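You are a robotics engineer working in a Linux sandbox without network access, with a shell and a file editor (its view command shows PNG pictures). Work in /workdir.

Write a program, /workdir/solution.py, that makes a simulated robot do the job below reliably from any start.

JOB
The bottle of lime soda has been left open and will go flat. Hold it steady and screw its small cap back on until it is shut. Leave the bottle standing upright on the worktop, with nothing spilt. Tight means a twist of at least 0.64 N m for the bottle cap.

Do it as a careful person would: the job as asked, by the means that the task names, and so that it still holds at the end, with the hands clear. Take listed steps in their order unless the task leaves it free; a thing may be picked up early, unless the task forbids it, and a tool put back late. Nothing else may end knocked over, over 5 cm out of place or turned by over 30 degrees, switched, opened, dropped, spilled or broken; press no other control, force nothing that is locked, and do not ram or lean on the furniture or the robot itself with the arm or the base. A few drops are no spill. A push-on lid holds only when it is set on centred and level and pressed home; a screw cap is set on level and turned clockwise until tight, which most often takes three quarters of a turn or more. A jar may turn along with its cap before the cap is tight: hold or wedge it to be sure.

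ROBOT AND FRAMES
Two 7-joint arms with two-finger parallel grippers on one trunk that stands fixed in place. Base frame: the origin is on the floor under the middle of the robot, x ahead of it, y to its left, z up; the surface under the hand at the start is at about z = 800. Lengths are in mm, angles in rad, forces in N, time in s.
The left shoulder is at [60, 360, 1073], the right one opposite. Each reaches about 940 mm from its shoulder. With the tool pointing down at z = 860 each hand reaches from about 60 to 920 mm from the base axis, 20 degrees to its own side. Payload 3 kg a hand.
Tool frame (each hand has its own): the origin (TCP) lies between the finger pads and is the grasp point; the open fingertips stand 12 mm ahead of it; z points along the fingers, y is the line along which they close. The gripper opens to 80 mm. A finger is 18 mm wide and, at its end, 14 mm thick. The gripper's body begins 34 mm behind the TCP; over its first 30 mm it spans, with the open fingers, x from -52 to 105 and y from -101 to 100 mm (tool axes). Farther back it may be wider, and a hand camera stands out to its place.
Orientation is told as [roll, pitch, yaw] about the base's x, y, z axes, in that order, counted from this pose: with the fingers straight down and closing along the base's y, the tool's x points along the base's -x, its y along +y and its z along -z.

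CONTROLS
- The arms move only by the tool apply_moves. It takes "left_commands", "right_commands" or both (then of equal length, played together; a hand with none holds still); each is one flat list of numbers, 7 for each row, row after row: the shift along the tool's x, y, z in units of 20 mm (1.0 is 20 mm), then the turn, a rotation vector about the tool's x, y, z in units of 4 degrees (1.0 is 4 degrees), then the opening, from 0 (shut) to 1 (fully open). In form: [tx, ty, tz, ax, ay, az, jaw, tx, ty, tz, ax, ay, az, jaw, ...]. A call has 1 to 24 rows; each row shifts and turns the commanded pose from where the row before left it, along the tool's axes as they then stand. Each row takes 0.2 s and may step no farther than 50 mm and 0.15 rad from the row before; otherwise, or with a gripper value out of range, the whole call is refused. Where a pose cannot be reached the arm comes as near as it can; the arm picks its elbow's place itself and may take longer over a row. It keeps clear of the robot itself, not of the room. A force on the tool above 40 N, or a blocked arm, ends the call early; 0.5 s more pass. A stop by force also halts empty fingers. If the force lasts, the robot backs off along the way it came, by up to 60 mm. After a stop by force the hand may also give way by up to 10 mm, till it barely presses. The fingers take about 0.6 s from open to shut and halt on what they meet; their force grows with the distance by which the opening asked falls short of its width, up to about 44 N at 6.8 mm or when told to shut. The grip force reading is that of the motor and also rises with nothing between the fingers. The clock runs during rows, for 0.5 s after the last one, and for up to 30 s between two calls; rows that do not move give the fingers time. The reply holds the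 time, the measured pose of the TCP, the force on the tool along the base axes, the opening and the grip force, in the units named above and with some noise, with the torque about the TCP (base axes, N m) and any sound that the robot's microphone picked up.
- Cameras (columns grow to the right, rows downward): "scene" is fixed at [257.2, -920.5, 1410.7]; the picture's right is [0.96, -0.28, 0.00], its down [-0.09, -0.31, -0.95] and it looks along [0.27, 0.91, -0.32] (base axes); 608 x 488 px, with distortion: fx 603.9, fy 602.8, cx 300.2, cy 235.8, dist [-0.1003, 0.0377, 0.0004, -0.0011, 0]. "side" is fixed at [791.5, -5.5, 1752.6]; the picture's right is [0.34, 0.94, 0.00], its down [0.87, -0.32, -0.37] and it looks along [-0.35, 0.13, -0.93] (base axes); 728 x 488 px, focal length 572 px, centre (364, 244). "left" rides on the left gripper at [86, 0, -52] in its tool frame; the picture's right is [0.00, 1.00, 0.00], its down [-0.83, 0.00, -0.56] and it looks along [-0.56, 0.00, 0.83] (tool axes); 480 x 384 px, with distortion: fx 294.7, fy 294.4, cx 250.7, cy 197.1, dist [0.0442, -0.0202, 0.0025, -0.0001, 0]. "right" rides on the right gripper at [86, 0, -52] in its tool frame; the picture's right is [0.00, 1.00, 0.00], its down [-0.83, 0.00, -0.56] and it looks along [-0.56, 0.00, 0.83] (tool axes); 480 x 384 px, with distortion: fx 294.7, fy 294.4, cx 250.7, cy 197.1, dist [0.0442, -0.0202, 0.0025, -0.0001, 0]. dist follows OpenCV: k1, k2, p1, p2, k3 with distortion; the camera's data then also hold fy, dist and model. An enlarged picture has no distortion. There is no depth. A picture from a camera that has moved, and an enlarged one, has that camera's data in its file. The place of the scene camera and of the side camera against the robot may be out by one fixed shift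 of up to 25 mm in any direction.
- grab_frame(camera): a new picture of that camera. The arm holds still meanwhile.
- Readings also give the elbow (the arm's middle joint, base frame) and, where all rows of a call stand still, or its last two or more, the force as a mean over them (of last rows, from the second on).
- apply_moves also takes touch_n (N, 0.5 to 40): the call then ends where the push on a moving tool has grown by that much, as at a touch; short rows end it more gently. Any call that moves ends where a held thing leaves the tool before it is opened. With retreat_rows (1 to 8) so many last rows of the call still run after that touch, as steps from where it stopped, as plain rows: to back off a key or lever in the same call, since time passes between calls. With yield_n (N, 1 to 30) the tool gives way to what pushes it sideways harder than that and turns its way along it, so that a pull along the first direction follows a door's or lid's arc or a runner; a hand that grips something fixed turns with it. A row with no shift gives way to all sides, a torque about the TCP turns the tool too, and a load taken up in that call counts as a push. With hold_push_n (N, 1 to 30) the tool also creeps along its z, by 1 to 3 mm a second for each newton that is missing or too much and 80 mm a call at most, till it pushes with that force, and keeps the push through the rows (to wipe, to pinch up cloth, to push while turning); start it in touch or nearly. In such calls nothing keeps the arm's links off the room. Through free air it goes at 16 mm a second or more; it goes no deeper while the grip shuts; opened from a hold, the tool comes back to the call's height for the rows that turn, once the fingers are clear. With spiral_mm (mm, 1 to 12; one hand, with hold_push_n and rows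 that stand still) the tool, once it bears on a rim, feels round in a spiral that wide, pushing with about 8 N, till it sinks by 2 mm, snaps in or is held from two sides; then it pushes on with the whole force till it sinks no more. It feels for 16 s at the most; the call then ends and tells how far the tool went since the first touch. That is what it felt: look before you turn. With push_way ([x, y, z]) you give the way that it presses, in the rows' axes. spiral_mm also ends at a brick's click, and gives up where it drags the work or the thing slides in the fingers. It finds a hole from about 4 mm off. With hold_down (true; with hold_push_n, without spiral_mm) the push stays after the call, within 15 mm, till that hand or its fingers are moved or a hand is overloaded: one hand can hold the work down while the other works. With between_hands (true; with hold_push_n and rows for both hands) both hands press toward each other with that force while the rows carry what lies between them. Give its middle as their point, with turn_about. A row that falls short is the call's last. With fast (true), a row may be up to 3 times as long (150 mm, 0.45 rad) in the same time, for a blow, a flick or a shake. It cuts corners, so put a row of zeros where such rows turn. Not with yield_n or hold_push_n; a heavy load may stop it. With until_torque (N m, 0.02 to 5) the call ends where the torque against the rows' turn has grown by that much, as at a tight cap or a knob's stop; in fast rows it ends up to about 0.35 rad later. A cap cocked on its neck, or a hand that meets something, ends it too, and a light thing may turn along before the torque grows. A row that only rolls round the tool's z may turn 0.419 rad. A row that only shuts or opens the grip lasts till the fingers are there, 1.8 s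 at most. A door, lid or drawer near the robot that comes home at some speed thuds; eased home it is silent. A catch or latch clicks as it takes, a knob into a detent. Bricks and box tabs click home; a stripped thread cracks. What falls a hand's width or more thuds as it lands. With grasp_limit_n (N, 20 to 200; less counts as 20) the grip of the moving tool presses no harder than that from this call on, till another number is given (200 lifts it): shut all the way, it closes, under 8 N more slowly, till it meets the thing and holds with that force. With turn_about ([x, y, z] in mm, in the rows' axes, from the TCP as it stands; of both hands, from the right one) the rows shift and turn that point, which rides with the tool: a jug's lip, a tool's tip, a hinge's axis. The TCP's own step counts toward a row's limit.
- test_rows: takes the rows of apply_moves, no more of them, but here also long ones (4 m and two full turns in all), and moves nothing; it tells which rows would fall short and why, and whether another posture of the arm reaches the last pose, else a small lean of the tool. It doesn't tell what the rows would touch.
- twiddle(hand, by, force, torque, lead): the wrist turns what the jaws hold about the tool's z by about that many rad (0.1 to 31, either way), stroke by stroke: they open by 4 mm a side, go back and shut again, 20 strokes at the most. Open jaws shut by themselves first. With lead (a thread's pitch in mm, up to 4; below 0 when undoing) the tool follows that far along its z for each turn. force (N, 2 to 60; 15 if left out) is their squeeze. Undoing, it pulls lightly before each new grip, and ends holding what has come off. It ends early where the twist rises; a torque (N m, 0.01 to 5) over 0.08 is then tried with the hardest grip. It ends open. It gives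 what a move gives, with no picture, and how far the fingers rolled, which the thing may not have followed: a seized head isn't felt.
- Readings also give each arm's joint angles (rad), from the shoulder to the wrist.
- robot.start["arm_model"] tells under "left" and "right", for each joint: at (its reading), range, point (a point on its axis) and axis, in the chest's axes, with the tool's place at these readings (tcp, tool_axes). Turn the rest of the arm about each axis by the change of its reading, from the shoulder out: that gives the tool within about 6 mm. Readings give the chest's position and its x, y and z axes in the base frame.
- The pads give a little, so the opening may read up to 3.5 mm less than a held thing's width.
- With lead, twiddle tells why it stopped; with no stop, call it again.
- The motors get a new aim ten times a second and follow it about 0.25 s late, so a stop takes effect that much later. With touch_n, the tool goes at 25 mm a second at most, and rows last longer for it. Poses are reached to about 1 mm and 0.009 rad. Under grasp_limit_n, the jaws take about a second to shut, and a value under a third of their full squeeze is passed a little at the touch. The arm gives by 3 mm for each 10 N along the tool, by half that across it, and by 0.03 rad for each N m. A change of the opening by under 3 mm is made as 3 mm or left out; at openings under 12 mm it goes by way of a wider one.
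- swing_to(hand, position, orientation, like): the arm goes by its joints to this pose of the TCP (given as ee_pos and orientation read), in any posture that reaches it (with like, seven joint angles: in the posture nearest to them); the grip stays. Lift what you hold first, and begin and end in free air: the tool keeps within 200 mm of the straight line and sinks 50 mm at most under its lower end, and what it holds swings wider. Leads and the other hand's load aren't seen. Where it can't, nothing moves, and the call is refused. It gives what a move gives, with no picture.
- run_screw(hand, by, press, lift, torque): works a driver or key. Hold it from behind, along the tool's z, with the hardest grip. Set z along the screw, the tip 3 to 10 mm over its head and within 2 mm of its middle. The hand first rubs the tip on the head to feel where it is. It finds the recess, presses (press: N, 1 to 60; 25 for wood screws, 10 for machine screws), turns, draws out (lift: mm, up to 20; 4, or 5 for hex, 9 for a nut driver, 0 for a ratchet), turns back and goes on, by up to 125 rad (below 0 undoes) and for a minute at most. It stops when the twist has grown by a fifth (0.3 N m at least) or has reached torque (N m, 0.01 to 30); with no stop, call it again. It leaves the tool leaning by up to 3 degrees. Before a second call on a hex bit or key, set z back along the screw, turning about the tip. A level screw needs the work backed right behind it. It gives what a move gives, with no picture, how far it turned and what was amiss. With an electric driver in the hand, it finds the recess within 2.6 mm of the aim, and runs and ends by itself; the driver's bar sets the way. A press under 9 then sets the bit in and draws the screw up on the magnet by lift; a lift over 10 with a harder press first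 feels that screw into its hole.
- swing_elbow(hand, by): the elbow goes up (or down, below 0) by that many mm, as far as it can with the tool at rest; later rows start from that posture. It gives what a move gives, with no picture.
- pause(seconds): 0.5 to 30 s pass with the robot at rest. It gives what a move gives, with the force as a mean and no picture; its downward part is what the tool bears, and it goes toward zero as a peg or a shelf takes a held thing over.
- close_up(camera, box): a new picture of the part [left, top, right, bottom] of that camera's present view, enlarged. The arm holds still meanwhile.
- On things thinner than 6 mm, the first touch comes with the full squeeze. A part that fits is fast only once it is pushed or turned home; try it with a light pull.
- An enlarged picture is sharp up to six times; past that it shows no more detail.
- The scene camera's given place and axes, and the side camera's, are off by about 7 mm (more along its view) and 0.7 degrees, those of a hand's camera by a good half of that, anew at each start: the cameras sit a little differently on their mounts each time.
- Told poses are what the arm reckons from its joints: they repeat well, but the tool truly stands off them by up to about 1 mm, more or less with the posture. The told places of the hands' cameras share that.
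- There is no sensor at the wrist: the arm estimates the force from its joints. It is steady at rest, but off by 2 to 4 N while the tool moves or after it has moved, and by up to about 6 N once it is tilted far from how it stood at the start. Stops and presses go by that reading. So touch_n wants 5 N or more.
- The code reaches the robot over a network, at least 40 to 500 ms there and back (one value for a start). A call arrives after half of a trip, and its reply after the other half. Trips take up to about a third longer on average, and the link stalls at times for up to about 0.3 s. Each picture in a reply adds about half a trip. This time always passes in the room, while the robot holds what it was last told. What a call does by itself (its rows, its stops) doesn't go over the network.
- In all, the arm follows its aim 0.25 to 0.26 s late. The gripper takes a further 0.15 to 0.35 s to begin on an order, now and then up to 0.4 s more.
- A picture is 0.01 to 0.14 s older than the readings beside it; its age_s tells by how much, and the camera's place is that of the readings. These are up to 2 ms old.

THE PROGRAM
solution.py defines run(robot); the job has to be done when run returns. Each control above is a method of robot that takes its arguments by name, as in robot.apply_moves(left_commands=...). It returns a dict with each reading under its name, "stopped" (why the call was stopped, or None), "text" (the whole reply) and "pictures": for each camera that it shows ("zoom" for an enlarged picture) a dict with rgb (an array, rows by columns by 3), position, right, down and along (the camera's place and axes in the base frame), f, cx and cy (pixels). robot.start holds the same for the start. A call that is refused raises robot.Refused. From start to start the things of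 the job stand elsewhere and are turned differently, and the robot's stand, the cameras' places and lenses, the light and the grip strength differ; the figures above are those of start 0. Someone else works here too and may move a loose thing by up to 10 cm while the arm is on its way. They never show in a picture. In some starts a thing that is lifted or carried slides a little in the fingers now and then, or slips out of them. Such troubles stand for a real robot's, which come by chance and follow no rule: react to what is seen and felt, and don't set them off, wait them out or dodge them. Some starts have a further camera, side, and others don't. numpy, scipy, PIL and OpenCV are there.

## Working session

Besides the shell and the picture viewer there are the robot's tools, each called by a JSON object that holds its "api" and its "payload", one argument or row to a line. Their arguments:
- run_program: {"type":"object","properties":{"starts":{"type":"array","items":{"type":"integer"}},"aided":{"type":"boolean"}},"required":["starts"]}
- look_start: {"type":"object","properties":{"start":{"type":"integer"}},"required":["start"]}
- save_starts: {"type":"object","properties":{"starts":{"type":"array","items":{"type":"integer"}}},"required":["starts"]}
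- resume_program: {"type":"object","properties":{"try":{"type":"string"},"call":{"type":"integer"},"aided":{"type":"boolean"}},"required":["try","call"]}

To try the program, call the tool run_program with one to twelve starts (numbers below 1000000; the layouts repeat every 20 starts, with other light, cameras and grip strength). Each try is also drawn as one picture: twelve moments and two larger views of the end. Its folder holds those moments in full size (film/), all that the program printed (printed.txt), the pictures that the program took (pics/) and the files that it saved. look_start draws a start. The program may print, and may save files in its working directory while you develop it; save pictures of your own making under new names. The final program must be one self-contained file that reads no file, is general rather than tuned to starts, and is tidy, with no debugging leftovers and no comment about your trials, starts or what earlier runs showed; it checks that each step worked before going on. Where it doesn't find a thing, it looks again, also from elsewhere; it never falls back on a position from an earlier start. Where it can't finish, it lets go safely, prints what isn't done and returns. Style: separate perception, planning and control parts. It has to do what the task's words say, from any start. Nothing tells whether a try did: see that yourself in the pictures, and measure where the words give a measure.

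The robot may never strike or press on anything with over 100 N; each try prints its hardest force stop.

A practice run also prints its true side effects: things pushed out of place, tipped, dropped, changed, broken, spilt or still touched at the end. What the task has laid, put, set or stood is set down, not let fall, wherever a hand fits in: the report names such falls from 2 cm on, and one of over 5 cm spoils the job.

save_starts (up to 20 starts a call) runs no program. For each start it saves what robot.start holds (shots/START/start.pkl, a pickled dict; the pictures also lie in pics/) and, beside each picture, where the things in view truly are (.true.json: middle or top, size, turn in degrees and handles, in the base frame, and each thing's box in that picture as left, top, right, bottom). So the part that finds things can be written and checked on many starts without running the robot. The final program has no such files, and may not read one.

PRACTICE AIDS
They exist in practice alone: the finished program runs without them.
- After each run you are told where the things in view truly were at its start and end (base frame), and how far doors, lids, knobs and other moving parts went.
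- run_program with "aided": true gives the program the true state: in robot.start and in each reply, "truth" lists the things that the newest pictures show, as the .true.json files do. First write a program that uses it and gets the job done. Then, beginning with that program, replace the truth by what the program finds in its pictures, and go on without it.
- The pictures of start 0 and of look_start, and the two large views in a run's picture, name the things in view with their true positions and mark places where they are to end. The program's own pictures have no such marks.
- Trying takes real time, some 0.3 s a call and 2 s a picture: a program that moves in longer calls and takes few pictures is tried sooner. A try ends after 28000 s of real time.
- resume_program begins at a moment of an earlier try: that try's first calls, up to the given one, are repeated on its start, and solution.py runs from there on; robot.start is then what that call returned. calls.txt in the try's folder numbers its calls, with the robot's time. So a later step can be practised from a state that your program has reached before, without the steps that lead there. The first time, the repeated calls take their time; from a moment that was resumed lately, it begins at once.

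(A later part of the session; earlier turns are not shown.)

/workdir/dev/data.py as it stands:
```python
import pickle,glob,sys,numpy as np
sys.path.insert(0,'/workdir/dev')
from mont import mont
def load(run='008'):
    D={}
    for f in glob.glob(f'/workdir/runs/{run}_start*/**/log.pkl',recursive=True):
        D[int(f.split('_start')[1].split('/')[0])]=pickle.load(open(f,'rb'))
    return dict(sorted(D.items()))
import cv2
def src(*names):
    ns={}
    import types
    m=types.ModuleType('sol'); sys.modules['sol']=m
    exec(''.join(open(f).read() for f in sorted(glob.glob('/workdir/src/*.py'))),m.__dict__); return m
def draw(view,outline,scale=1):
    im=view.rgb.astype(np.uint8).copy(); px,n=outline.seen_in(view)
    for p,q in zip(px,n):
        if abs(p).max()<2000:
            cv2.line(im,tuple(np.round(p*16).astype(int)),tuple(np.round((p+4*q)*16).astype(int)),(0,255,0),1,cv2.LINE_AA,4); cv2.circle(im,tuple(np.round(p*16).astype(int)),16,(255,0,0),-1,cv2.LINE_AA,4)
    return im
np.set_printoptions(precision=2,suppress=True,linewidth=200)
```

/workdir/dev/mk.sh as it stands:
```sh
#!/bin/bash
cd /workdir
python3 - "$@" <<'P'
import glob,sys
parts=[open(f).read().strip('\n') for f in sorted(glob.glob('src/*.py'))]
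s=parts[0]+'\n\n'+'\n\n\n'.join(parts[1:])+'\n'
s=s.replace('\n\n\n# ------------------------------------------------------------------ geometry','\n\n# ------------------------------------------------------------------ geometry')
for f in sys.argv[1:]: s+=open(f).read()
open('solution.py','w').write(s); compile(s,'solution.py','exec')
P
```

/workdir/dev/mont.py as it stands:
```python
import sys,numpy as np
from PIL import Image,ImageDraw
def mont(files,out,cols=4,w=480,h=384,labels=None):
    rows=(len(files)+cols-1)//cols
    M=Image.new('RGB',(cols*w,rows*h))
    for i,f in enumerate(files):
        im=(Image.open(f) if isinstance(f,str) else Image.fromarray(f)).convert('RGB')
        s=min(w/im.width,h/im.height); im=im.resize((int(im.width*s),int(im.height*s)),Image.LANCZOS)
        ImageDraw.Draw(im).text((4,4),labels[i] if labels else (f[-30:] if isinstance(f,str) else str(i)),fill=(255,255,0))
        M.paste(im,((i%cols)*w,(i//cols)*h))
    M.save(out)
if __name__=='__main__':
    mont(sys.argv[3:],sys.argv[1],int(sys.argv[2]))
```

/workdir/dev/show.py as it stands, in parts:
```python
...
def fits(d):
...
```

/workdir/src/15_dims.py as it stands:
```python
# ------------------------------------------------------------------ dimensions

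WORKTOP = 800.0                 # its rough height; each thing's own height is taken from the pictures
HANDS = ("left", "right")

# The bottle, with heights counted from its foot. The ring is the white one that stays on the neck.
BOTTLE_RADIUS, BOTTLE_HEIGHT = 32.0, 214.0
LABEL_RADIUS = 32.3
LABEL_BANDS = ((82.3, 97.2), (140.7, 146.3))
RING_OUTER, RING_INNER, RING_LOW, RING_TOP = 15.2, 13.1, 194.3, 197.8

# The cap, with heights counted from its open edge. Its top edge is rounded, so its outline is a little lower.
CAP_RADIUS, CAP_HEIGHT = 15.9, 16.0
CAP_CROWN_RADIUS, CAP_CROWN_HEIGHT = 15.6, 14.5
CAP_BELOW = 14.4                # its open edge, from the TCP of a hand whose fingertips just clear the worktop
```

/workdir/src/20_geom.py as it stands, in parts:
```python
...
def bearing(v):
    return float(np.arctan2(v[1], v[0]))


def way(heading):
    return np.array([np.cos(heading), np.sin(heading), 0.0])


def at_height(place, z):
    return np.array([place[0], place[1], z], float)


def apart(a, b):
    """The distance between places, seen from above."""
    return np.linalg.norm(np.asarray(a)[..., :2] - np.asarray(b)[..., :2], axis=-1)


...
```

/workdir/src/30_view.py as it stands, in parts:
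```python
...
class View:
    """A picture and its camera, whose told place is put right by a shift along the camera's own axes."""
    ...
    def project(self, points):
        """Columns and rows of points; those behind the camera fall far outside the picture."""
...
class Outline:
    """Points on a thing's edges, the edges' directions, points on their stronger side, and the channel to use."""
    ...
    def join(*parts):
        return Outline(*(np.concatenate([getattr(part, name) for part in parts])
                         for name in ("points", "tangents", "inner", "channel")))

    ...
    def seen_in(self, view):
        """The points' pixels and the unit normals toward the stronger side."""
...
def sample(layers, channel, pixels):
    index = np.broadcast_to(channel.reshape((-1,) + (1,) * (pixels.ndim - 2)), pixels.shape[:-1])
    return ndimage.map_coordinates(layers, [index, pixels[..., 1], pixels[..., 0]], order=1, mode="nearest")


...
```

View /workdir/dev/v.png

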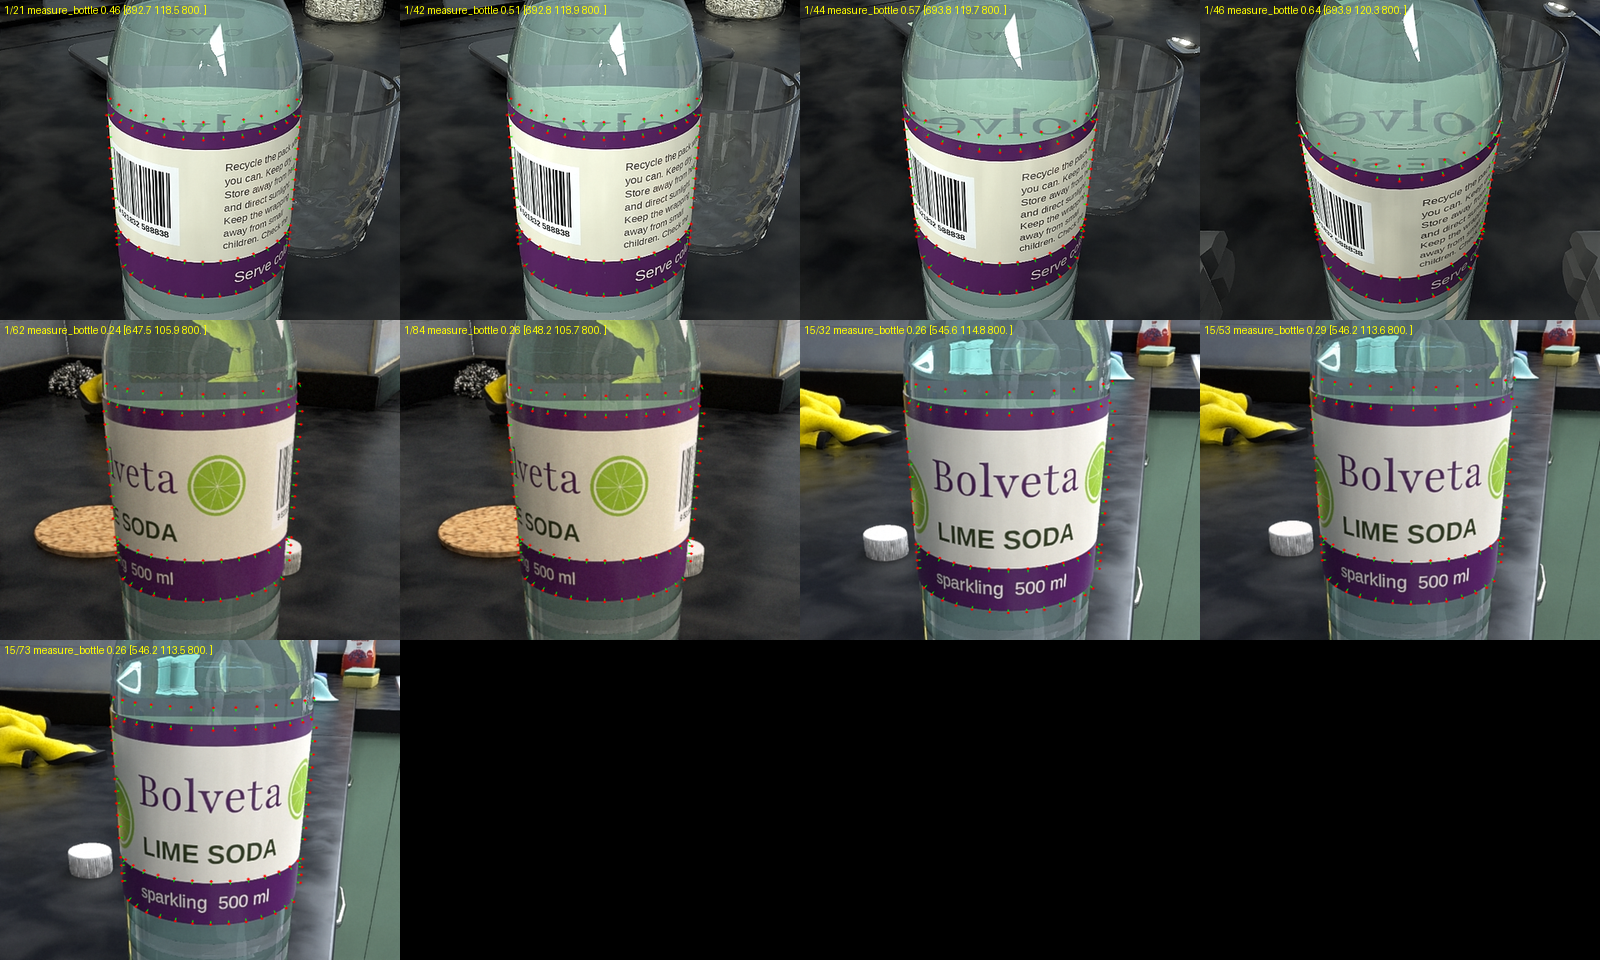

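```bash
cd /workdir && cat > dev/t8.py <<'E'
from show import *
S=src()
for d in sorted(glob.glob('/workdir/runs/010_*')):
    for f in fits(d):
        if 'measure_bottle' not in f['who']: continue
        v=S.View(f['pic']); v.position=f['position']; b=S.at_height(f['T']['bottle of lime soda']['centre'],800)
        z=np.arange(70,156,.1); a=S.bearing(v.position-b)+np.linspace(-.5,.5,11)
        P=b+32.3*np.stack([np.cos(a),np.sin(a),0*a],-1)[:,None]+z[:,None]*S.UP
        pr=np.median(S.sample(v.channels,np.full(11,1),v.project(P)),0); g=np.gradient(S.ndimage.gaussian_filter1d(pr,4))
        e=[z[m][np.argmax(s*g[m])] for m,s in (((z<88),1),((z>88)&(z<105),-1),((z>125)&(z<140),1),((z>138),-1))]
        # flank radius
        half=np.arccos(32/S.apart(v.position,b)); r=np.arange(27,37,.05); rr=[]
        for s in(-1,1):
            P=b+r[None,:,None]*S.way(S.bearing(v.position-b)+s*half)+np.linspace(102,130,9)[:,None,None]*S.UP
            pr=np.median(S.sample(v.channels,np.full(9,0),v.project(P)),0); rr.append(r[np.argmin(np.gradient(S.ndimage.gaussian_filter1d(pr,4)))])
        print(d[-7:],f['cam'],f['who'][2],(v.position-b).round(),np.array(e),np.array(rr),np.mean(rr).round(2))
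E
python3 dev/t8.py
```

```text
_start1 left find_bottle [-221.  108.  474.] [ 80.5  94.1 137.1 141.7] [32.85 32.2 ] 32.53
_start1 right find_bottle [-223. -351.  469.] [ 80.7  95.2 140.  154.9] [35.25 32.95] 34.1
_start1 right grip_bottle [-116. -179.  224.] [ 79.6  94.2 136.1 141.4] [32.9 32.2] 32.55
_start1 left find_bottle [-221.  108.  474.] [ 80.4  94.1 137.  141.6] [32.65 32.4 ] 32.53
_start1 right find_bottle [-223. -350.  469.] [ 80.7  95.3 139.9 154.9] [35.5  32.85] 34.18
_start1 right grip_bottle [-116. -179.  225.] [ 80.   94.5 136.4 141.7] [33.1  31.95] 32.53
_start1 right grip_bottle [ -88. -136.  225.] [ 80.4  94.8 136.7 141.9] [32.7  32.25] 32.48
_start1 right grip_bottle [-60. -94. 224.] [ 80.1  94.5 136.5 141.7] [33.   32.05] 32.53
_start1 left grip_bottle [-97. 195. 176.] [ 79.6  93.9 135.7 140.9] [32.25 32.2 ] 32.23
_start1 left find_bottle [-177.  127.  475.] [ 83.7  97.  139.9 144.4] [32.05 33.  ] 32.53
_start1 right find_bottle [-179. -330.  469.] [ 80.7  95.4 137.7 144.1] [31.25 29.6 ] 30.43
_start1 left grip_bottle [-97. 196. 176.] [ 79.8  94.2 136.  141.2] [32.65 31.9 ] 32.28
start15 left find_bottle [-150.  264.  468.] [ 87.8 101.5 127.2 147.7] [32.15 32.1 ] 32.13
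start15 right find_bottle [-155. -487.  472.] [ 79.2  93.6 135.7 140.8] [29.5  35.65] 32.58
start15 left grip_bottle [-45. 201. 173.] [ 80.   94.6 136.  141.2] [29.95 34.55] 32.25
start15 left find_bottle [-72. 117. 468.] [ 88.   93.7 127.2 146.4] [33.1  30.85] 31.98
start15 left grip_bottle [-45. 203. 173.] [ 80.   94.5 135.9 141.1] [30.1  34.45] 32.28
start15 left find_bottle [-73. 117. 468.] [ 88.  101.5 125.7 146.6] [33.   30.95] 31.98
start15 left grip_bottle [-45. 205. 172.] [ 80.1  94.5 136.  141.2] [27.95 34.6 ] 31.28
```

```bash
cd /workdir && sed -i 's/^LABEL_BANDS = .*/LABEL_BANDS = ((80.0, 94.4), (136.1, 141.3))/' src/15_dims.py && dev/mk.sh dev/tail.py
```

```text
(no output)
```

{"api": "run_program", "payload": {
  "starts": [15,1],
  "aided": true
}}

```text
start 15: the program ran to its end; ended at 206 s after 175 calls; force stops 0; side effects: none; picture: runs/011_start15/film.png
truly, at the start (base frame, mm): bottle of lime soda middle [550.0, 110.0, 907.0], turned -171.0 degrees; bottle cap middle [680.0, -80.0, 808.0], turned 0.0 degrees; coaster middle [830.0, -80.0, 803.0], turned 10.0 degrees
truly, at the end (base frame, mm): bottle of lime soda middle [544.0, 110.0, 907.0], turned -172.0 degrees; bottle cap middle [681.0, -80.0, 808.0], turned -1.0 degrees; coaster middle [830.0, -80.0, 803.0], turned 10.0 degrees; kettle switch middle [998.0, -64.0, 838.0], turned to 0.0 degrees (shut 0.0, open 14.0); glass mug middle [816.0, 216.0, 847.0], turned 118.0 degrees
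truly, parts that move: kitchen scale tare button slides from 0 (shut) to 2 (open) mm: -0 at the start, -0 to -0 on the way, -0 at the end; kettle switch turns from 0 (shut) to 14 (open) degrees: 0 at the start, 0 to 0 on the way, 0 at the end; top drawer slides from 0 (shut) to 360 (open) mm: 0 at the start, 0 to 0 on the way, 0 at the end; electric kettle lid turns from 0 (shut) to 82 (open) degrees: -0 at the start, -0 to -0 on the way, -0 at the end; middle drawer slides from 0 (shut) to 360 (open) mm: 0 at the start, 0 to 0 on the way, 0 at the end
plan [551.96 108.4  800.  ] [683.11 -83.58 800.  ] 17.398334103616598 None
Setback: the cap or the neck doesn't show where it should.
plan [550.1  108.34 800.  ] [683.27 -83.44 800.  ] 17.426691206919898 None
Setback: the cap or the neck doesn't show where it should.
plan [548.63 108.58 800.  ] [685.06 -80.53 800.  ] 17.503897043751955 None
Setback: the cap or the neck doesn't show where it should.

start 1: the program ran to its end; ended at 187 s after 149 calls; force stops 0; side effects: none; picture: runs/011_start1/film.png
truly, at the start (base frame, mm): bottle of lime soda middle [695.0, 121.0, 907.0], turned 148.0 degrees; bottle cap middle [680.0, -80.0, 808.0], turned 0.0 degrees
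truly, at the end (base frame, mm): bottle of lime soda middle [593.0, 142.0, 907.0], turned 154.0 degrees; bottle cap middle [681.0, -79.0, 808.0], turned 0.0 degrees; coaster middle [830.0, -80.0, 803.0], turned 10.0 degrees; glass mug middle [816.0, 216.0, 847.0], turned 118.0 degrees; kettle switch middle [998.0, -64.0, 838.0], turned to 0.0 degrees (shut 0.0, open 14.0); electric kettle lid middle [1108.0, -68.0, 1015.0], turned to -0.0 degrees (shut 0.0, open 82.0)
truly, parts that move: kettle switch turns from 0 (shut) to 14 (open) degrees: 0 at the start, 0 to 0 on the way, 0 at the end; top drawer slides from 0 (shut) to 360 (open) mm: 0 at the start, 0 to 0 on the way, 0 at the end; kitchen scale tare button slides from 0 (shut) to 2 (open) mm: -0 at the start, -0 to -0 on the way, -0 at the end; electric kettle lid turns from 0 (shut) to 82 (open) degrees: -0 at the start, -0 to -0 on the way, -0 at the end; middle drawer slides from 0 (shut) to 360 (open) mm: 0 at the start, 0 to 0 on the way, 0 at the end
plan [694.94 121.07 800.  ] [681.5  -80.77 800.  ] None (np.float64(64.54512314197454), np.float64(-1.0), [(array([642.47, 130.53, 800.  ]), np.float64(1.2260149996300576)), (array([590., 140., 800.]), np.float64(1.27997314658623))])
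Setback: the bottle is not between the fingers.
plan [591.22 138.76 800.  ] [681.14 -81.6  800.  ] 28.9564921563829 None
Setback: the cap or the neck doesn't show where it should.
plan [592.31 139.94 800.  ] [681.67 -81.32 800.  ] 25.648070253643585 None
Setback: the cap or the neck doesn't show where it should.
```

```bash
cd /workdir && cat > dev/calls.py <<'E'
# usage: calls.py RUNDIR first last
from data import *
L=pickle.load(open(f'/workdir/runs/{sys.argv[1]}/log.pkl','rb')); a,b=map(int,sys.argv[2:4]); n=0
for e in L['log']:
    if e['kind']=='fit':
        if a<=n<=b: print('      fit',e['who'][0],e['who'][1],np.round(e['values'],2),round(e['support'],2))
        continue
    n+=1
    if not a<=n<=b: continue
    r,kw=e['reply'],e['kw']; h=kw.get('hand') or ('left' if 'left_commands' in kw else 'right' if 'right_commands' in kw else None)
    who='<'.join([w for w in e['who'] if w not in('call','play','picture','view','<listcomp>','<dictcomp>','attempt','run')][:3])
    if h is None:
        t=r.get('truth') or []; t=t['things'] if isinstance(t,dict) else t
        print(n,e['name'],who,[(x['name'][:8],x['centre'],x['yaw'],x['tilt']) for x in t if 'bottle' in x['name']]); continue
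    print(n,r['time'],h[0],who,len(kw.get(h+'_commands',[]))//7,{k:v for k,v in kw.items() if k not in(h+'_commands','hand','position','orientation','like')},r[h+'_ee_pos'],r[h+'_orientation'],'F',r[h+'_contact_force'],'T',r[h+'_ft_torque'],'w',r[h+'_grip_width'],r[h+'_gripper_force'],('q',np.array(r[h+'_joint angles'])) if len(sys.argv)>4 else '',(r['stopped'] or '')[:110],[l for l in r['text'].split('\n') if 'sound' in l or 'heard' in l or 'micro' in l] or '')
E
python3 dev/calls.py 011_start1 18 40 q | sed 's/array//'; python3 dev/calls.py 011_start15 28 56; python3 dev/show.py '011_*' seat_cap,pick_cap 0 12
```

```text
18 10.8 l swing<wait_at<<module> 0 {} [420.3, 439.6, 1219.8] [0.0, 0.0, 0.0] F [0.6, -4.6, 1.3] T [0.61, -0.2, 0.19] w 79.9 0.1 ('q', ([-0.22, -0.59,  0.01,  2.26,  0.  ,  1.48, -0.22]))  
19 14.3 r swing<grip_bottle<carry_bottle 0 {} [631.7, -28.8, 1220.5] [0.699, 1.569, -1.272] F [-0.7, 0.6, 2.3] T [-0.49, -0.27, -0.26] w 79.9 0.2 ('q', ([-0.66,  0.  ,  1.03,  2.08,  2.01,  0.91,  0.91]))  
20 16.8 r move<grip_bottle<carry_bottle 9 {} [631.0, -28.7, 937.5] [1.559, 1.569, -0.41] F [0.2, 1.4, 2.0] T [-0.29, -0.23, -0.18] w 79.9 0.0 ('q', ([-0.44,  0.7 ,  0.82,  2.09,  2.01,  0.89,  0.21]))  
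21 close_up close_up<measure_bottle<grip_bottle [('bottle o', [695.0, 121.0, 907.0], 148.0, 0), ('bottle c', [680.0, -80.0, 808.0], 0.0, 0)]
      fit fit_upright measure_bottle [695.1  120.88 800.  ] 0.9
22 18.2 r move<grip_bottle<carry_bottle 2 {} [653.5, 21.1, 938.3] [-2.257, 1.565, 2.056] F [0.4, 0.2, 2.4] T [-0.45, -0.19, -0.12] w 79.9 0.0 ('q', ([-0.31,  0.79,  0.81,  1.93,  2.04,  0.81,  0.21]))  
23 close_up close_up<measure_bottle<grip_bottle [('bottle o', [695.0, 121.0, 907.0], 148.0, 0), ('bottle c', [680.0, -80.0, 808.0], 0.0, 0)]
      fit fit_upright measure_bottle [695.12 120.89 800.01] 0.9
24 19.6 r move<grip_bottle<carry_bottle 2 {} [672.8, 67.5, 938.1] [1.941, 1.569, -0.027] F [1.7, 0.2, 1.8] T [-0.37, -0.29, 0.17] w 79.9 0.0 ('q', ([-0.19,  0.87,  0.79,  1.77,  2.05,  0.74,  0.21]))  
25 close_up close_up<measure_bottle<grip_bottle [('bottle o', [695.0, 121.0, 907.0], 148.0, 0), ('bottle c', [680.0, -80.0, 808.0], 0.0, 0)]
      fit fit_upright measure_bottle [694.87 121.14 800.01] 0.89
26 21.5 r move<grip_bottle<carry_bottle 5 {} [693.5, 118.3, 937.8] [1.574, 1.569, -0.392] F [-0.5, 0.0, 2.2] T [-0.53, -0.16, -0.06] w 79.9 0.1 ('q', ([-0.05,  0.96,  0.77,  1.58,  2.05,  0.66,  0.24]))  
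27 23.1 r grip<grip_bottle<carry_bottle 1 {'grasp_limit_n': 40.0} [693.7, 118.2, 938.1] [0.183, 1.569, -1.784] F [-1.1, -0.3, 3.6] T [-0.6, -0.21, -0.1] w 55.8 31.7 ('q', ([-0.05,  0.96,  0.77,  1.58,  2.05,  0.66,  0.25]))  
28 24.1 r grip<grip_bottle<carry_bottle 2 {} [693.6, 118.1, 938.1] [0.239, 1.569, -1.728] F [-0.1, 0.9, 3.3] T [-0.56, -0.24, -0.04] w 54.7 31.8 ('q', ([-0.05,  0.96,  0.77,  1.58,  2.05,  0.66,  0.25]))  
29 25.4 r move<carry_bottle<<module> 3 {} [693.6, 118.9, 946.2] [0.02, 1.567, -1.949] F [0.0, 1.4, -1.6] T [-0.5, -0.16, -0.13] w 54.7 32.6 ('q', ([-0.06,  0.95,  0.77,  1.58,  2.05,  0.65,  0.26]))  
30 27.1 r move<carry_bottle<<module> 5 {} [641.8, 127.5, 947.4] [-2.227, 1.571, 2.143] F [0.1, 1.4, -3.3] T [-0.43, -0.26, 0.01] w 54.7 32.5 ('q', ([-0.1 ,  0.88,  0.81,  1.74,  2.09,  0.69,  0.19]))  
31 28.7 r move<carry_bottle<<module> 5 {} [588.6, 136.7, 946.9] [-0.096, 1.569, -1.96] F [0.2, 2.8, -3.2] T [-0.41, -0.29, -0.04] w 54.7 32.1 ('q', ([-0.13,  0.82,  0.85,  1.87,  2.14,  0.73,  0.13]))  
32 30.5 r feel<lower_onto<carry_bottle 4 {'touch_n': 6.0} [588.9, 137.0, 937.9] [0.328, 1.571, -1.536] F [0.4, 2.4, -1.6] T [-0.34, -0.34, 0.04] w 54.7 32.4 ('q', ([-0.12,  0.84,  0.84,  1.87,  2.14,  0.74,  0.11])) stopped in row 4 (right hand): the force on the tool changed by as much as was asked; the commanded pose now l 
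33 31.6 r grip<leave_bottle<carry_bottle 1 {'grasp_limit_n': 200.0} [588.9, 137.0, 938.0] [0.349, 1.571, -1.517] F [0.4, 2.5, 2.6] T [-0.4, -0.34, 0.01] w 79.6 0.0 ('q', ([-0.12,  0.84,  0.84,  1.87,  2.14,  0.74,  0.12]))  
34 32.6 r grip<leave_bottle<carry_bottle 2 {} [588.9, 137.0, 937.9] [0.267, 1.571, -1.597] F [0.3, 2.3, 2.5] T [-0.42, -0.35, 0.02] w 79.6 0.1 ('q', ([-0.12,  0.84,  0.84,  1.87,  2.14,  0.74,  0.12]))  
35 34.2 r move<leave_bottle<carry_bottle 5 {} [563.6, 53.6, 937.7] [0.042, 1.569, -1.824] F [-0.2, 1.9, 2.7] T [-0.38, -0.24, -0.19] w 79.6 0.0 ('q', ([-0.32,  0.7 ,  0.87,  2.13,  2.09,  0.87,  0.13]))  
36 36.6 r move<rise<leave_bottle 9 {} [563.5, 52.7, 1220.6] [-0.202, 1.565, -2.066] F [-0.2, 0.3, 1.2] T [-0.31, -0.2, -0.15] w 79.6 0.0 ('q', ([-0.6 , -0.1 ,  1.11,  2.13,  2.1 ,  0.92,  0.92]))  
37 40.3 r swing<wait_at<<module> 0 {} [419.7, -440.5, 1219.7] [0.0, -0.001, 0.003] F [1.1, 0.0, -0.1] T [0.01, 0.1, 0.13] w 79.6 0.0 ('q', ([-0.24, -0.6 ,  0.01,  2.26,  0.01,  1.48, -0.23]))  
38 44.4 l swing<grip_bottle<<module> 0 {} [541.0, 295.4, 1220.2] [2.592, 1.571, -1.812] F [-1.0, 1.1, -1.3] T [0.12, -0.48, 0.12] w 79.9 0.1 ('q', ([-1.26, -0.43,  0.83,  2.41,  1.75,  1.87,  1.04]))  
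39 47.7 l move<grip_bottle<<module> 10 {} [540.9, 295.3, 892.7] [0.237, 1.571, 2.114] F [0.0, -1.5, 0.2] T [0.24, -0.5, 0.18] w 79.9 0.1 ('q', ([-1.11,  0.66,  0.8 ,  2.37,  1.31,  1.17,  0.35]))  
40 close_up close_up<measure_bottle<grip_bottle [('bottle o', [590.0, 140.0, 907.0], 153.0, 0), ('bottle c', [680.0, -80.0, 808.0], 0.0, 0)]
      fit fit_upright measure_bottle [590.53 139.31 800.  ] 0.71
28 25.8 l grip<grip_bottle<<module> 2 {} [547.5, 110.8, 891.9] [0.62, 1.571, 2.421] F [0.7, -1.9, 1.5] T [-0.03, 0.3, 0.08] w 57.5 32.4   
29 29.4 r swing<pick_cap<<module> 0 {} [683.2, -84.0, 1220.6] [0.002, -0.002, 0.414] F [-0.4, 0.7, 0.0] T [-0.04, -0.06, 0.18] w 80.0 0.0   
30 31.8 r move<pick_cap<<module> 9 {} [683.1, -84.2, 933.8] [0.0, 0.002, 0.422] F [-1.0, 0.4, 1.4] T [-0.05, -0.18, 0.18] w 80.0 0.0   
31 close_up close_up<measure_cap<pick_cap [('bottle o', [548.0, 110.0, 907.0], -172.0, 0), ('bottle c', [680.0, -80.0, 808.0], 0.0, 0)]
      fit fit_upright measure_cap [681.95 -82.12 800.  ] 1.0
32 33.5 r move<pick_cap<<module> 3 {} [681.8, -82.2, 854.6] [0.0, 0.002, 0.415] F [0.6, 0.9, 1.4] T [-0.14, -0.03, 0.05] w 80.0 0.1   
33 close_up close_up<measure_cap<pick_cap [('bottle o', [548.0, 110.0, 907.0], -172.0, 0), ('bottle c', [680.0, -80.0, 808.0], 0.0, 0)]
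      fit fit_upright measure_cap [681.23 -81.55 800.  ] 1.0
34 35.3 r move<pick_cap<<module> 4 {} [681.5, -81.7, 822.5] [0.0, 0.002, 0.414] F [-0.6, 1.0, 1.2] T [-0.09, -0.13, 0.15] w 80.0 0.2   
35 36.5 r feel<pick_cap<<module> 3 {'touch_n': 6.0} [681.1, -81.5, 813.7] [0.0, 0.002, 0.422] F [-2.2, 0.0, 1.2] T [-0.11, -0.19, 0.2] w 80.0 0.1   
36 37.9 r grip<pick_cap<<module> 1 {'grasp_limit_n': 200.0} [681.3, -81.4, 813.8] [0.002, -0.005, 0.422] F [1.1, 0.6, 0.5] T [-0.16, 0.13, 0.09] w 29.9 62.0   
37 38.8 r grip<pick_cap<<module> 2 {} [681.3, -81.4, 813.9] [0.002, -0.005, 0.422] F [0.9, 0.7, 0.3] T [-0.18, 0.13, 0.09] w 29.9 61.8   
38 41.8 r move<seat_cap<<module> 11 {} [680.5, -81.4, 1064.2] [0.002, -0.005, 0.422] F [-0.5, 0.8, 1.0] T [-0.21, -0.12, -0.01] w 29.9 61.8   
39 44.4 r move<seat_cap<<module> 10 {} [548.4, 108.2, 1062.9] [0.0, 0.002, 0.764] F [0.5, 0.8, 0.5] T [-0.07, 0.08, 0.13] w 29.9 62.1   
40 close_up close_up<seat_cap<<module> [('bottle o', [548.0, 110.0, 907.0], -172.0, 0), ('bottle c', [548.0, 108.0, 1057.0], 19.0, 0)]
      fit fit_held_cap seat_cap [ 0.03 -0.79 14.4  -0.  ] 0.47
      fit fit_upright fit_neck [551.08 108.94 800.  ] 0.94
41 46.9 r move<<module><_run_code 7 {} [681.4, -81.8, 1065.9] [-0.008, -0.002, 0.422] F [-0.1, 2.2, 1.0] T [-0.28, -0.02, 0.12] w 29.9 62.1   
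42 49.1 r move<<module><_run_code 7 {} [680.4, -80.8, 828.6] [0.004, 0.003, 0.412] F [-1.0, 0.3, 0.8] T [-0.04, 0.02, 0.15] w 29.9 62.2   
43 51.2 r feel<lower_onto<<module> 6 {'touch_n': 6.0} [680.7, -80.5, 813.7] [0.004, 0.003, 0.412] F [-0.9, 0.4, 1.2] T [-0.01, -0.1, 0.1] w 29.9 61.8  stopped in row 6 (right hand): the force on the tool changed by as much as was asked; the commanded pose now l 
44 52.6 r grip<<module><_run_code 1 {'grasp_limit_n': 200.0} [680.7, -80.5, 813.7] [0.004, 0.003, 0.412] F [-0.8, 0.5, 0.7] T [-0.04, -0.1, 0.1] w 80.0 0.0   
45 53.6 r grip<<module><_run_code 2 {} [680.7, -80.5, 813.8] [0.004, 0.003, 0.412] F [-0.8, 0.4, 0.5] T [-0.02, -0.1, 0.1] w 80.0 0.1   
46 55.8 r move<<module><_run_code 8 {} [680.0, -81.2, 1063.9] [0.004, 0.0, 0.412] F [0.4, 0.2, -1.3] T [0.14, -0.07, 0.01] w 80.0 0.0   
47 57.0 l grip<leave_bottle<<module> 1 {'grasp_limit_n': 200.0} [547.6, 111.2, 892.0] [0.747, 1.571, 2.548] F [2.0, -2.9, 2.8] T [0.27, 0.22, -0.14] w 79.6 0.1   
48 58.0 l grip<leave_bottle<<module> 2 {} [547.6, 111.2, 892.0] [0.841, 1.571, 2.642] F [2.0, -2.8, 2.7] T [0.26, 0.21, -0.15] w 79.6 0.0   
49 60.3 l move<leave_bottle<<module> 5 {} [528.5, 194.7, 892.1] [0.71, 1.571, 2.512] F [1.2, -2.3, 1.3] T [0.11, 0.12, -0.09] w 79.6 0.0   
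50 62.9 l move<rise<leave_bottle 10 {} [528.0, 193.6, 1220.7] [0.388, 1.566, 2.189] F [1.6, -2.5, 0.9] T [0.14, 0.2, -0.21] w 79.6 0.1   
51 64.7 r move<rise<wait_at 5 {} [679.2, -81.3, 1220.4] [0.004, 0.0, 0.412] F [-1.0, 0.3, 2.3] T [-0.01, -0.2, 0.14] w 80.0 0.1   
52 66.7 r swing<wait_at<survey 0 {} [559.9, -230.1, 1220.7] [-0.003, -0.002, 0.0] F [0.3, -0.2, 1.1] T [0.1, 0.16, 0.14] w 80.0 0.1   
53 70.1 l swing<wait_at<survey 0 {} [560.3, 229.4, 1219.6] [0.002, 0.0, -0.003] F [-0.5, 0.5, -1.4] T [-0.05, -0.03, -0.1] w 79.6 0.0   
54 grab_frame calibrated_view<survey<<module> [('bottle o', [548.0, 110.0, 907.0], -172.0, 0)]
      fit fit_camera_shift calibrated_view [-1.77  2.15  5.47] 0.92
55 grab_frame calibrated_view<survey<<module> [('bottle o', [548.0, 110.0, 907.0], -172.0, 0)]
      fit fit_camera_shift calibrated_view [ 3.51 -1.17 -2.54] 0.74
56 close_up survey<<module><_run_code [('bottle o', [548.0, 110.0, 907.0], -172.0, 0)]
1/80 measure_cap 1.00 [679.3 -78.8 800. ]
1/82 measure_cap 1.00 [679.2 -79.1 800. ]
1/89 seat_cap 0.48 [-0.6  0.6 14.4 -0. ]
1/89 fit_neck 0.81 [592.4 142.4 800. ]
1/130 measure_cap 1.00 [680.  -78.6 800. ]
1/132 measure_cap 0.70 [680.4 -78.7 800. ]
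1/139 seat_cap 0.45 [-0.3  0.5 14.4 -0. ]
1/139 fit_neck 0.90 [593.7 143.  800. ]
15/31 measure_cap 1.00 [681.9 -82.1 800. ]
15/33 measure_cap 1.00 [681.2 -81.6 800. ]
15/40 seat_cap 0.47 [ 0.  -0.8 14.4 -0. ]
15/40 fit_neck 0.94 [551.1 108.9 800. ]
15/82 measure_cap 1.00 [681.6 -81.1 800. ]
15/84 measure_cap 1.00 [680.6 -80.5 800. ]
15/94 seat_cap 0.58 [-0.   0.5 14.4 -0. ]
15/94 fit_neck 0.94 [548.1 109.7 800. ]
15/99 seat_cap 0.45 [-0.7 -0.1 14.4 -0. ]
15/99 fit_neck 0.90 [548.  109.5 800. ]
15/153 measure_cap 1.00 [681.6 -81.7 800. ]
15/155 measure_cap 0.97 [680.5 -81.1 800. ]
15/165 seat_cap 0.48 [-0.3  0.  14.4 -0. ]
15/165 fit_neck 0.94 [546.4 109.4 800. ]
```

View /workdir/dev/v.png

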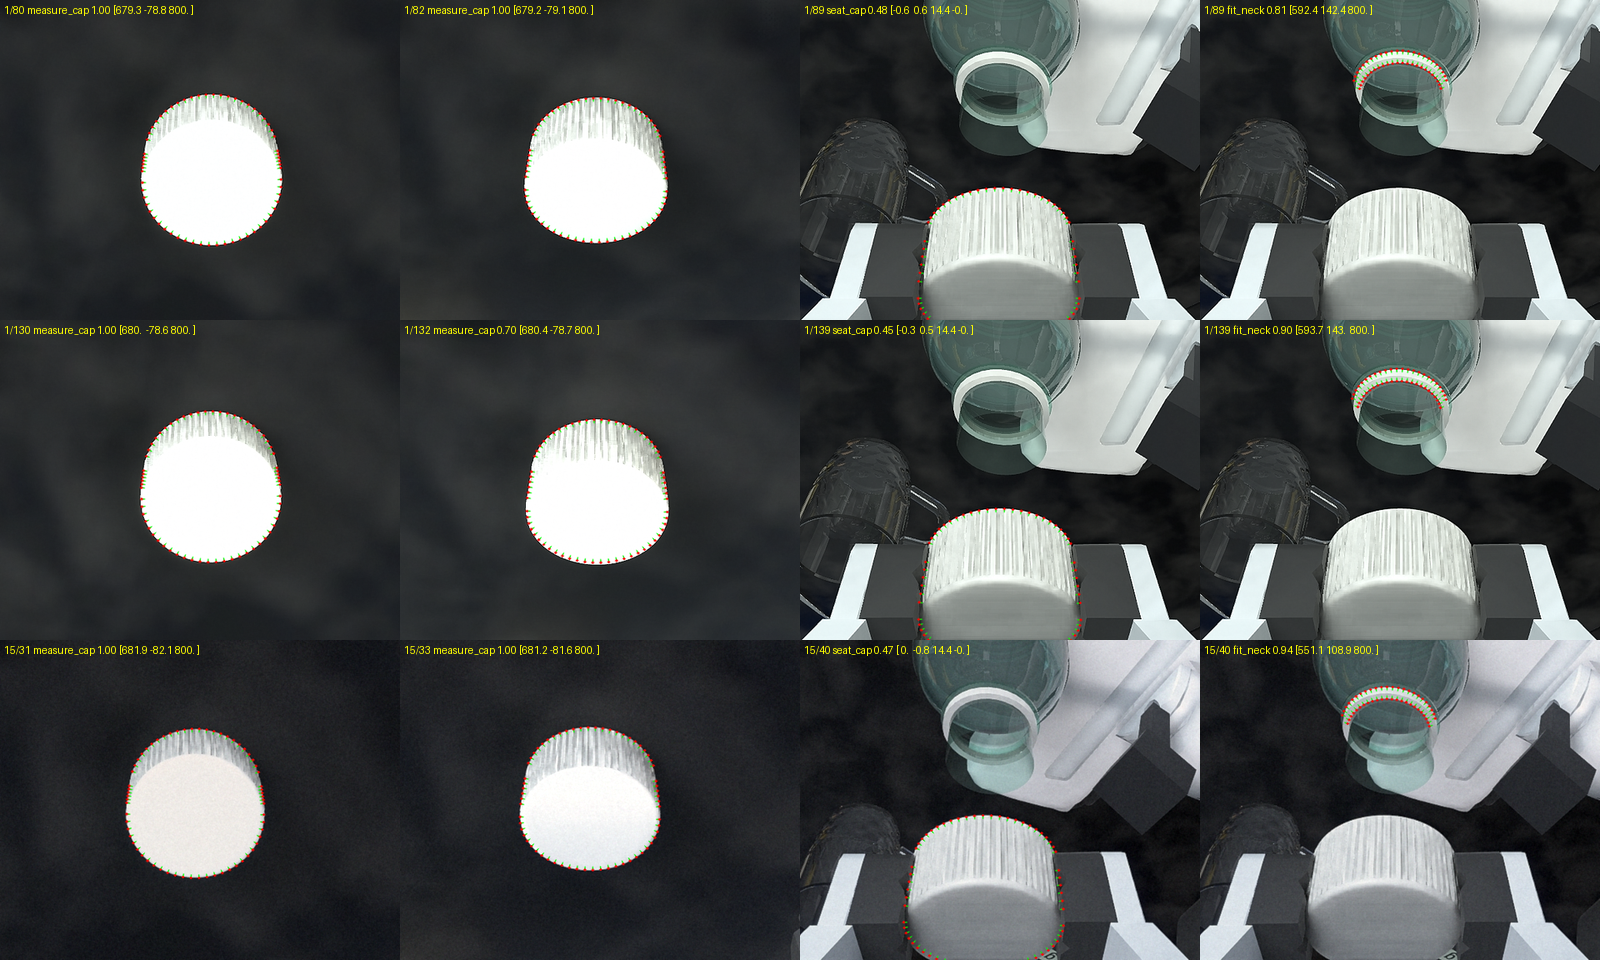

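```bash
cd /workdir && cat > dev/t9.py <<'E'
from show import *
S=src(); ims=[];lab=[]
for d in sorted(glob.glob('/workdir/runs/011_*')):
    for f in fits(d):
        if 'fit_camera_shift' not in f['who']: continue
        v=S.View(f['pic']); o=S.Outline(**f['outline']); px,_=o.seen_in(v)
        print(d[-7:],f['cam'],f['values'],f['support'])
        if f['cam']=='right' and len(ims)<12:
          for s in(0,1):
            q=px[50*s:50*s+50]; c=np.round((q.min(0)+q.max(0))/2).astype(int); a=c-[50,40]; a=np.maximum(a,0)
            im=cv2.resize(v.rgb[a[1]:a[1]+80,a[0]:a[0]+100].astype(np.uint8),None,fx=4,fy=4,interpolation=cv2.INTER_CUBIC)
            for p in q: cv2.circle(im,tuple(np.round(((p-a+.5)*4-.5)*16).astype(int)),24,(255,0,0),-1,cv2.LINE_AA,4)
            ims.append(im); lab.append(f"{d[-7:]} {f['values']} {f['support']}")
mont(ims,'dev/v.png',4,400,320,lab)
E
python3 dev/t9.py
```

```text
_start1 left [-2.06  2.89 -1.18] 0.83
_start1 right [ 1.06 -1.83  0.32] 0.96
_start1 left [-2.42  2.95 -1.8 ] 0.97
_start1 right [ 0.64 -2.71 -0.6 ] 0.97
_start1 left [-2.21  3.11 -1.72] 0.82
_start1 right [ 0.31 -2.18  0.2 ] 0.95
start15 left [-2.2   2.12  5.56] 0.92
start15 right [ 2.77 -1.06 -2.38] 0.71
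start15 left [-1.77  2.15  5.47] 0.92
start15 right [ 3.51 -1.17 -2.54] 0.74
start15 left [-1.81  1.99  4.9 ] 0.92
start15 right [ 3.26 -0.97 -2.07] 0.74
start15 left [-1.28  1.49  5.15] 0.92
start15 right [ 3.26 -0.93 -2.5 ] 0.77
```

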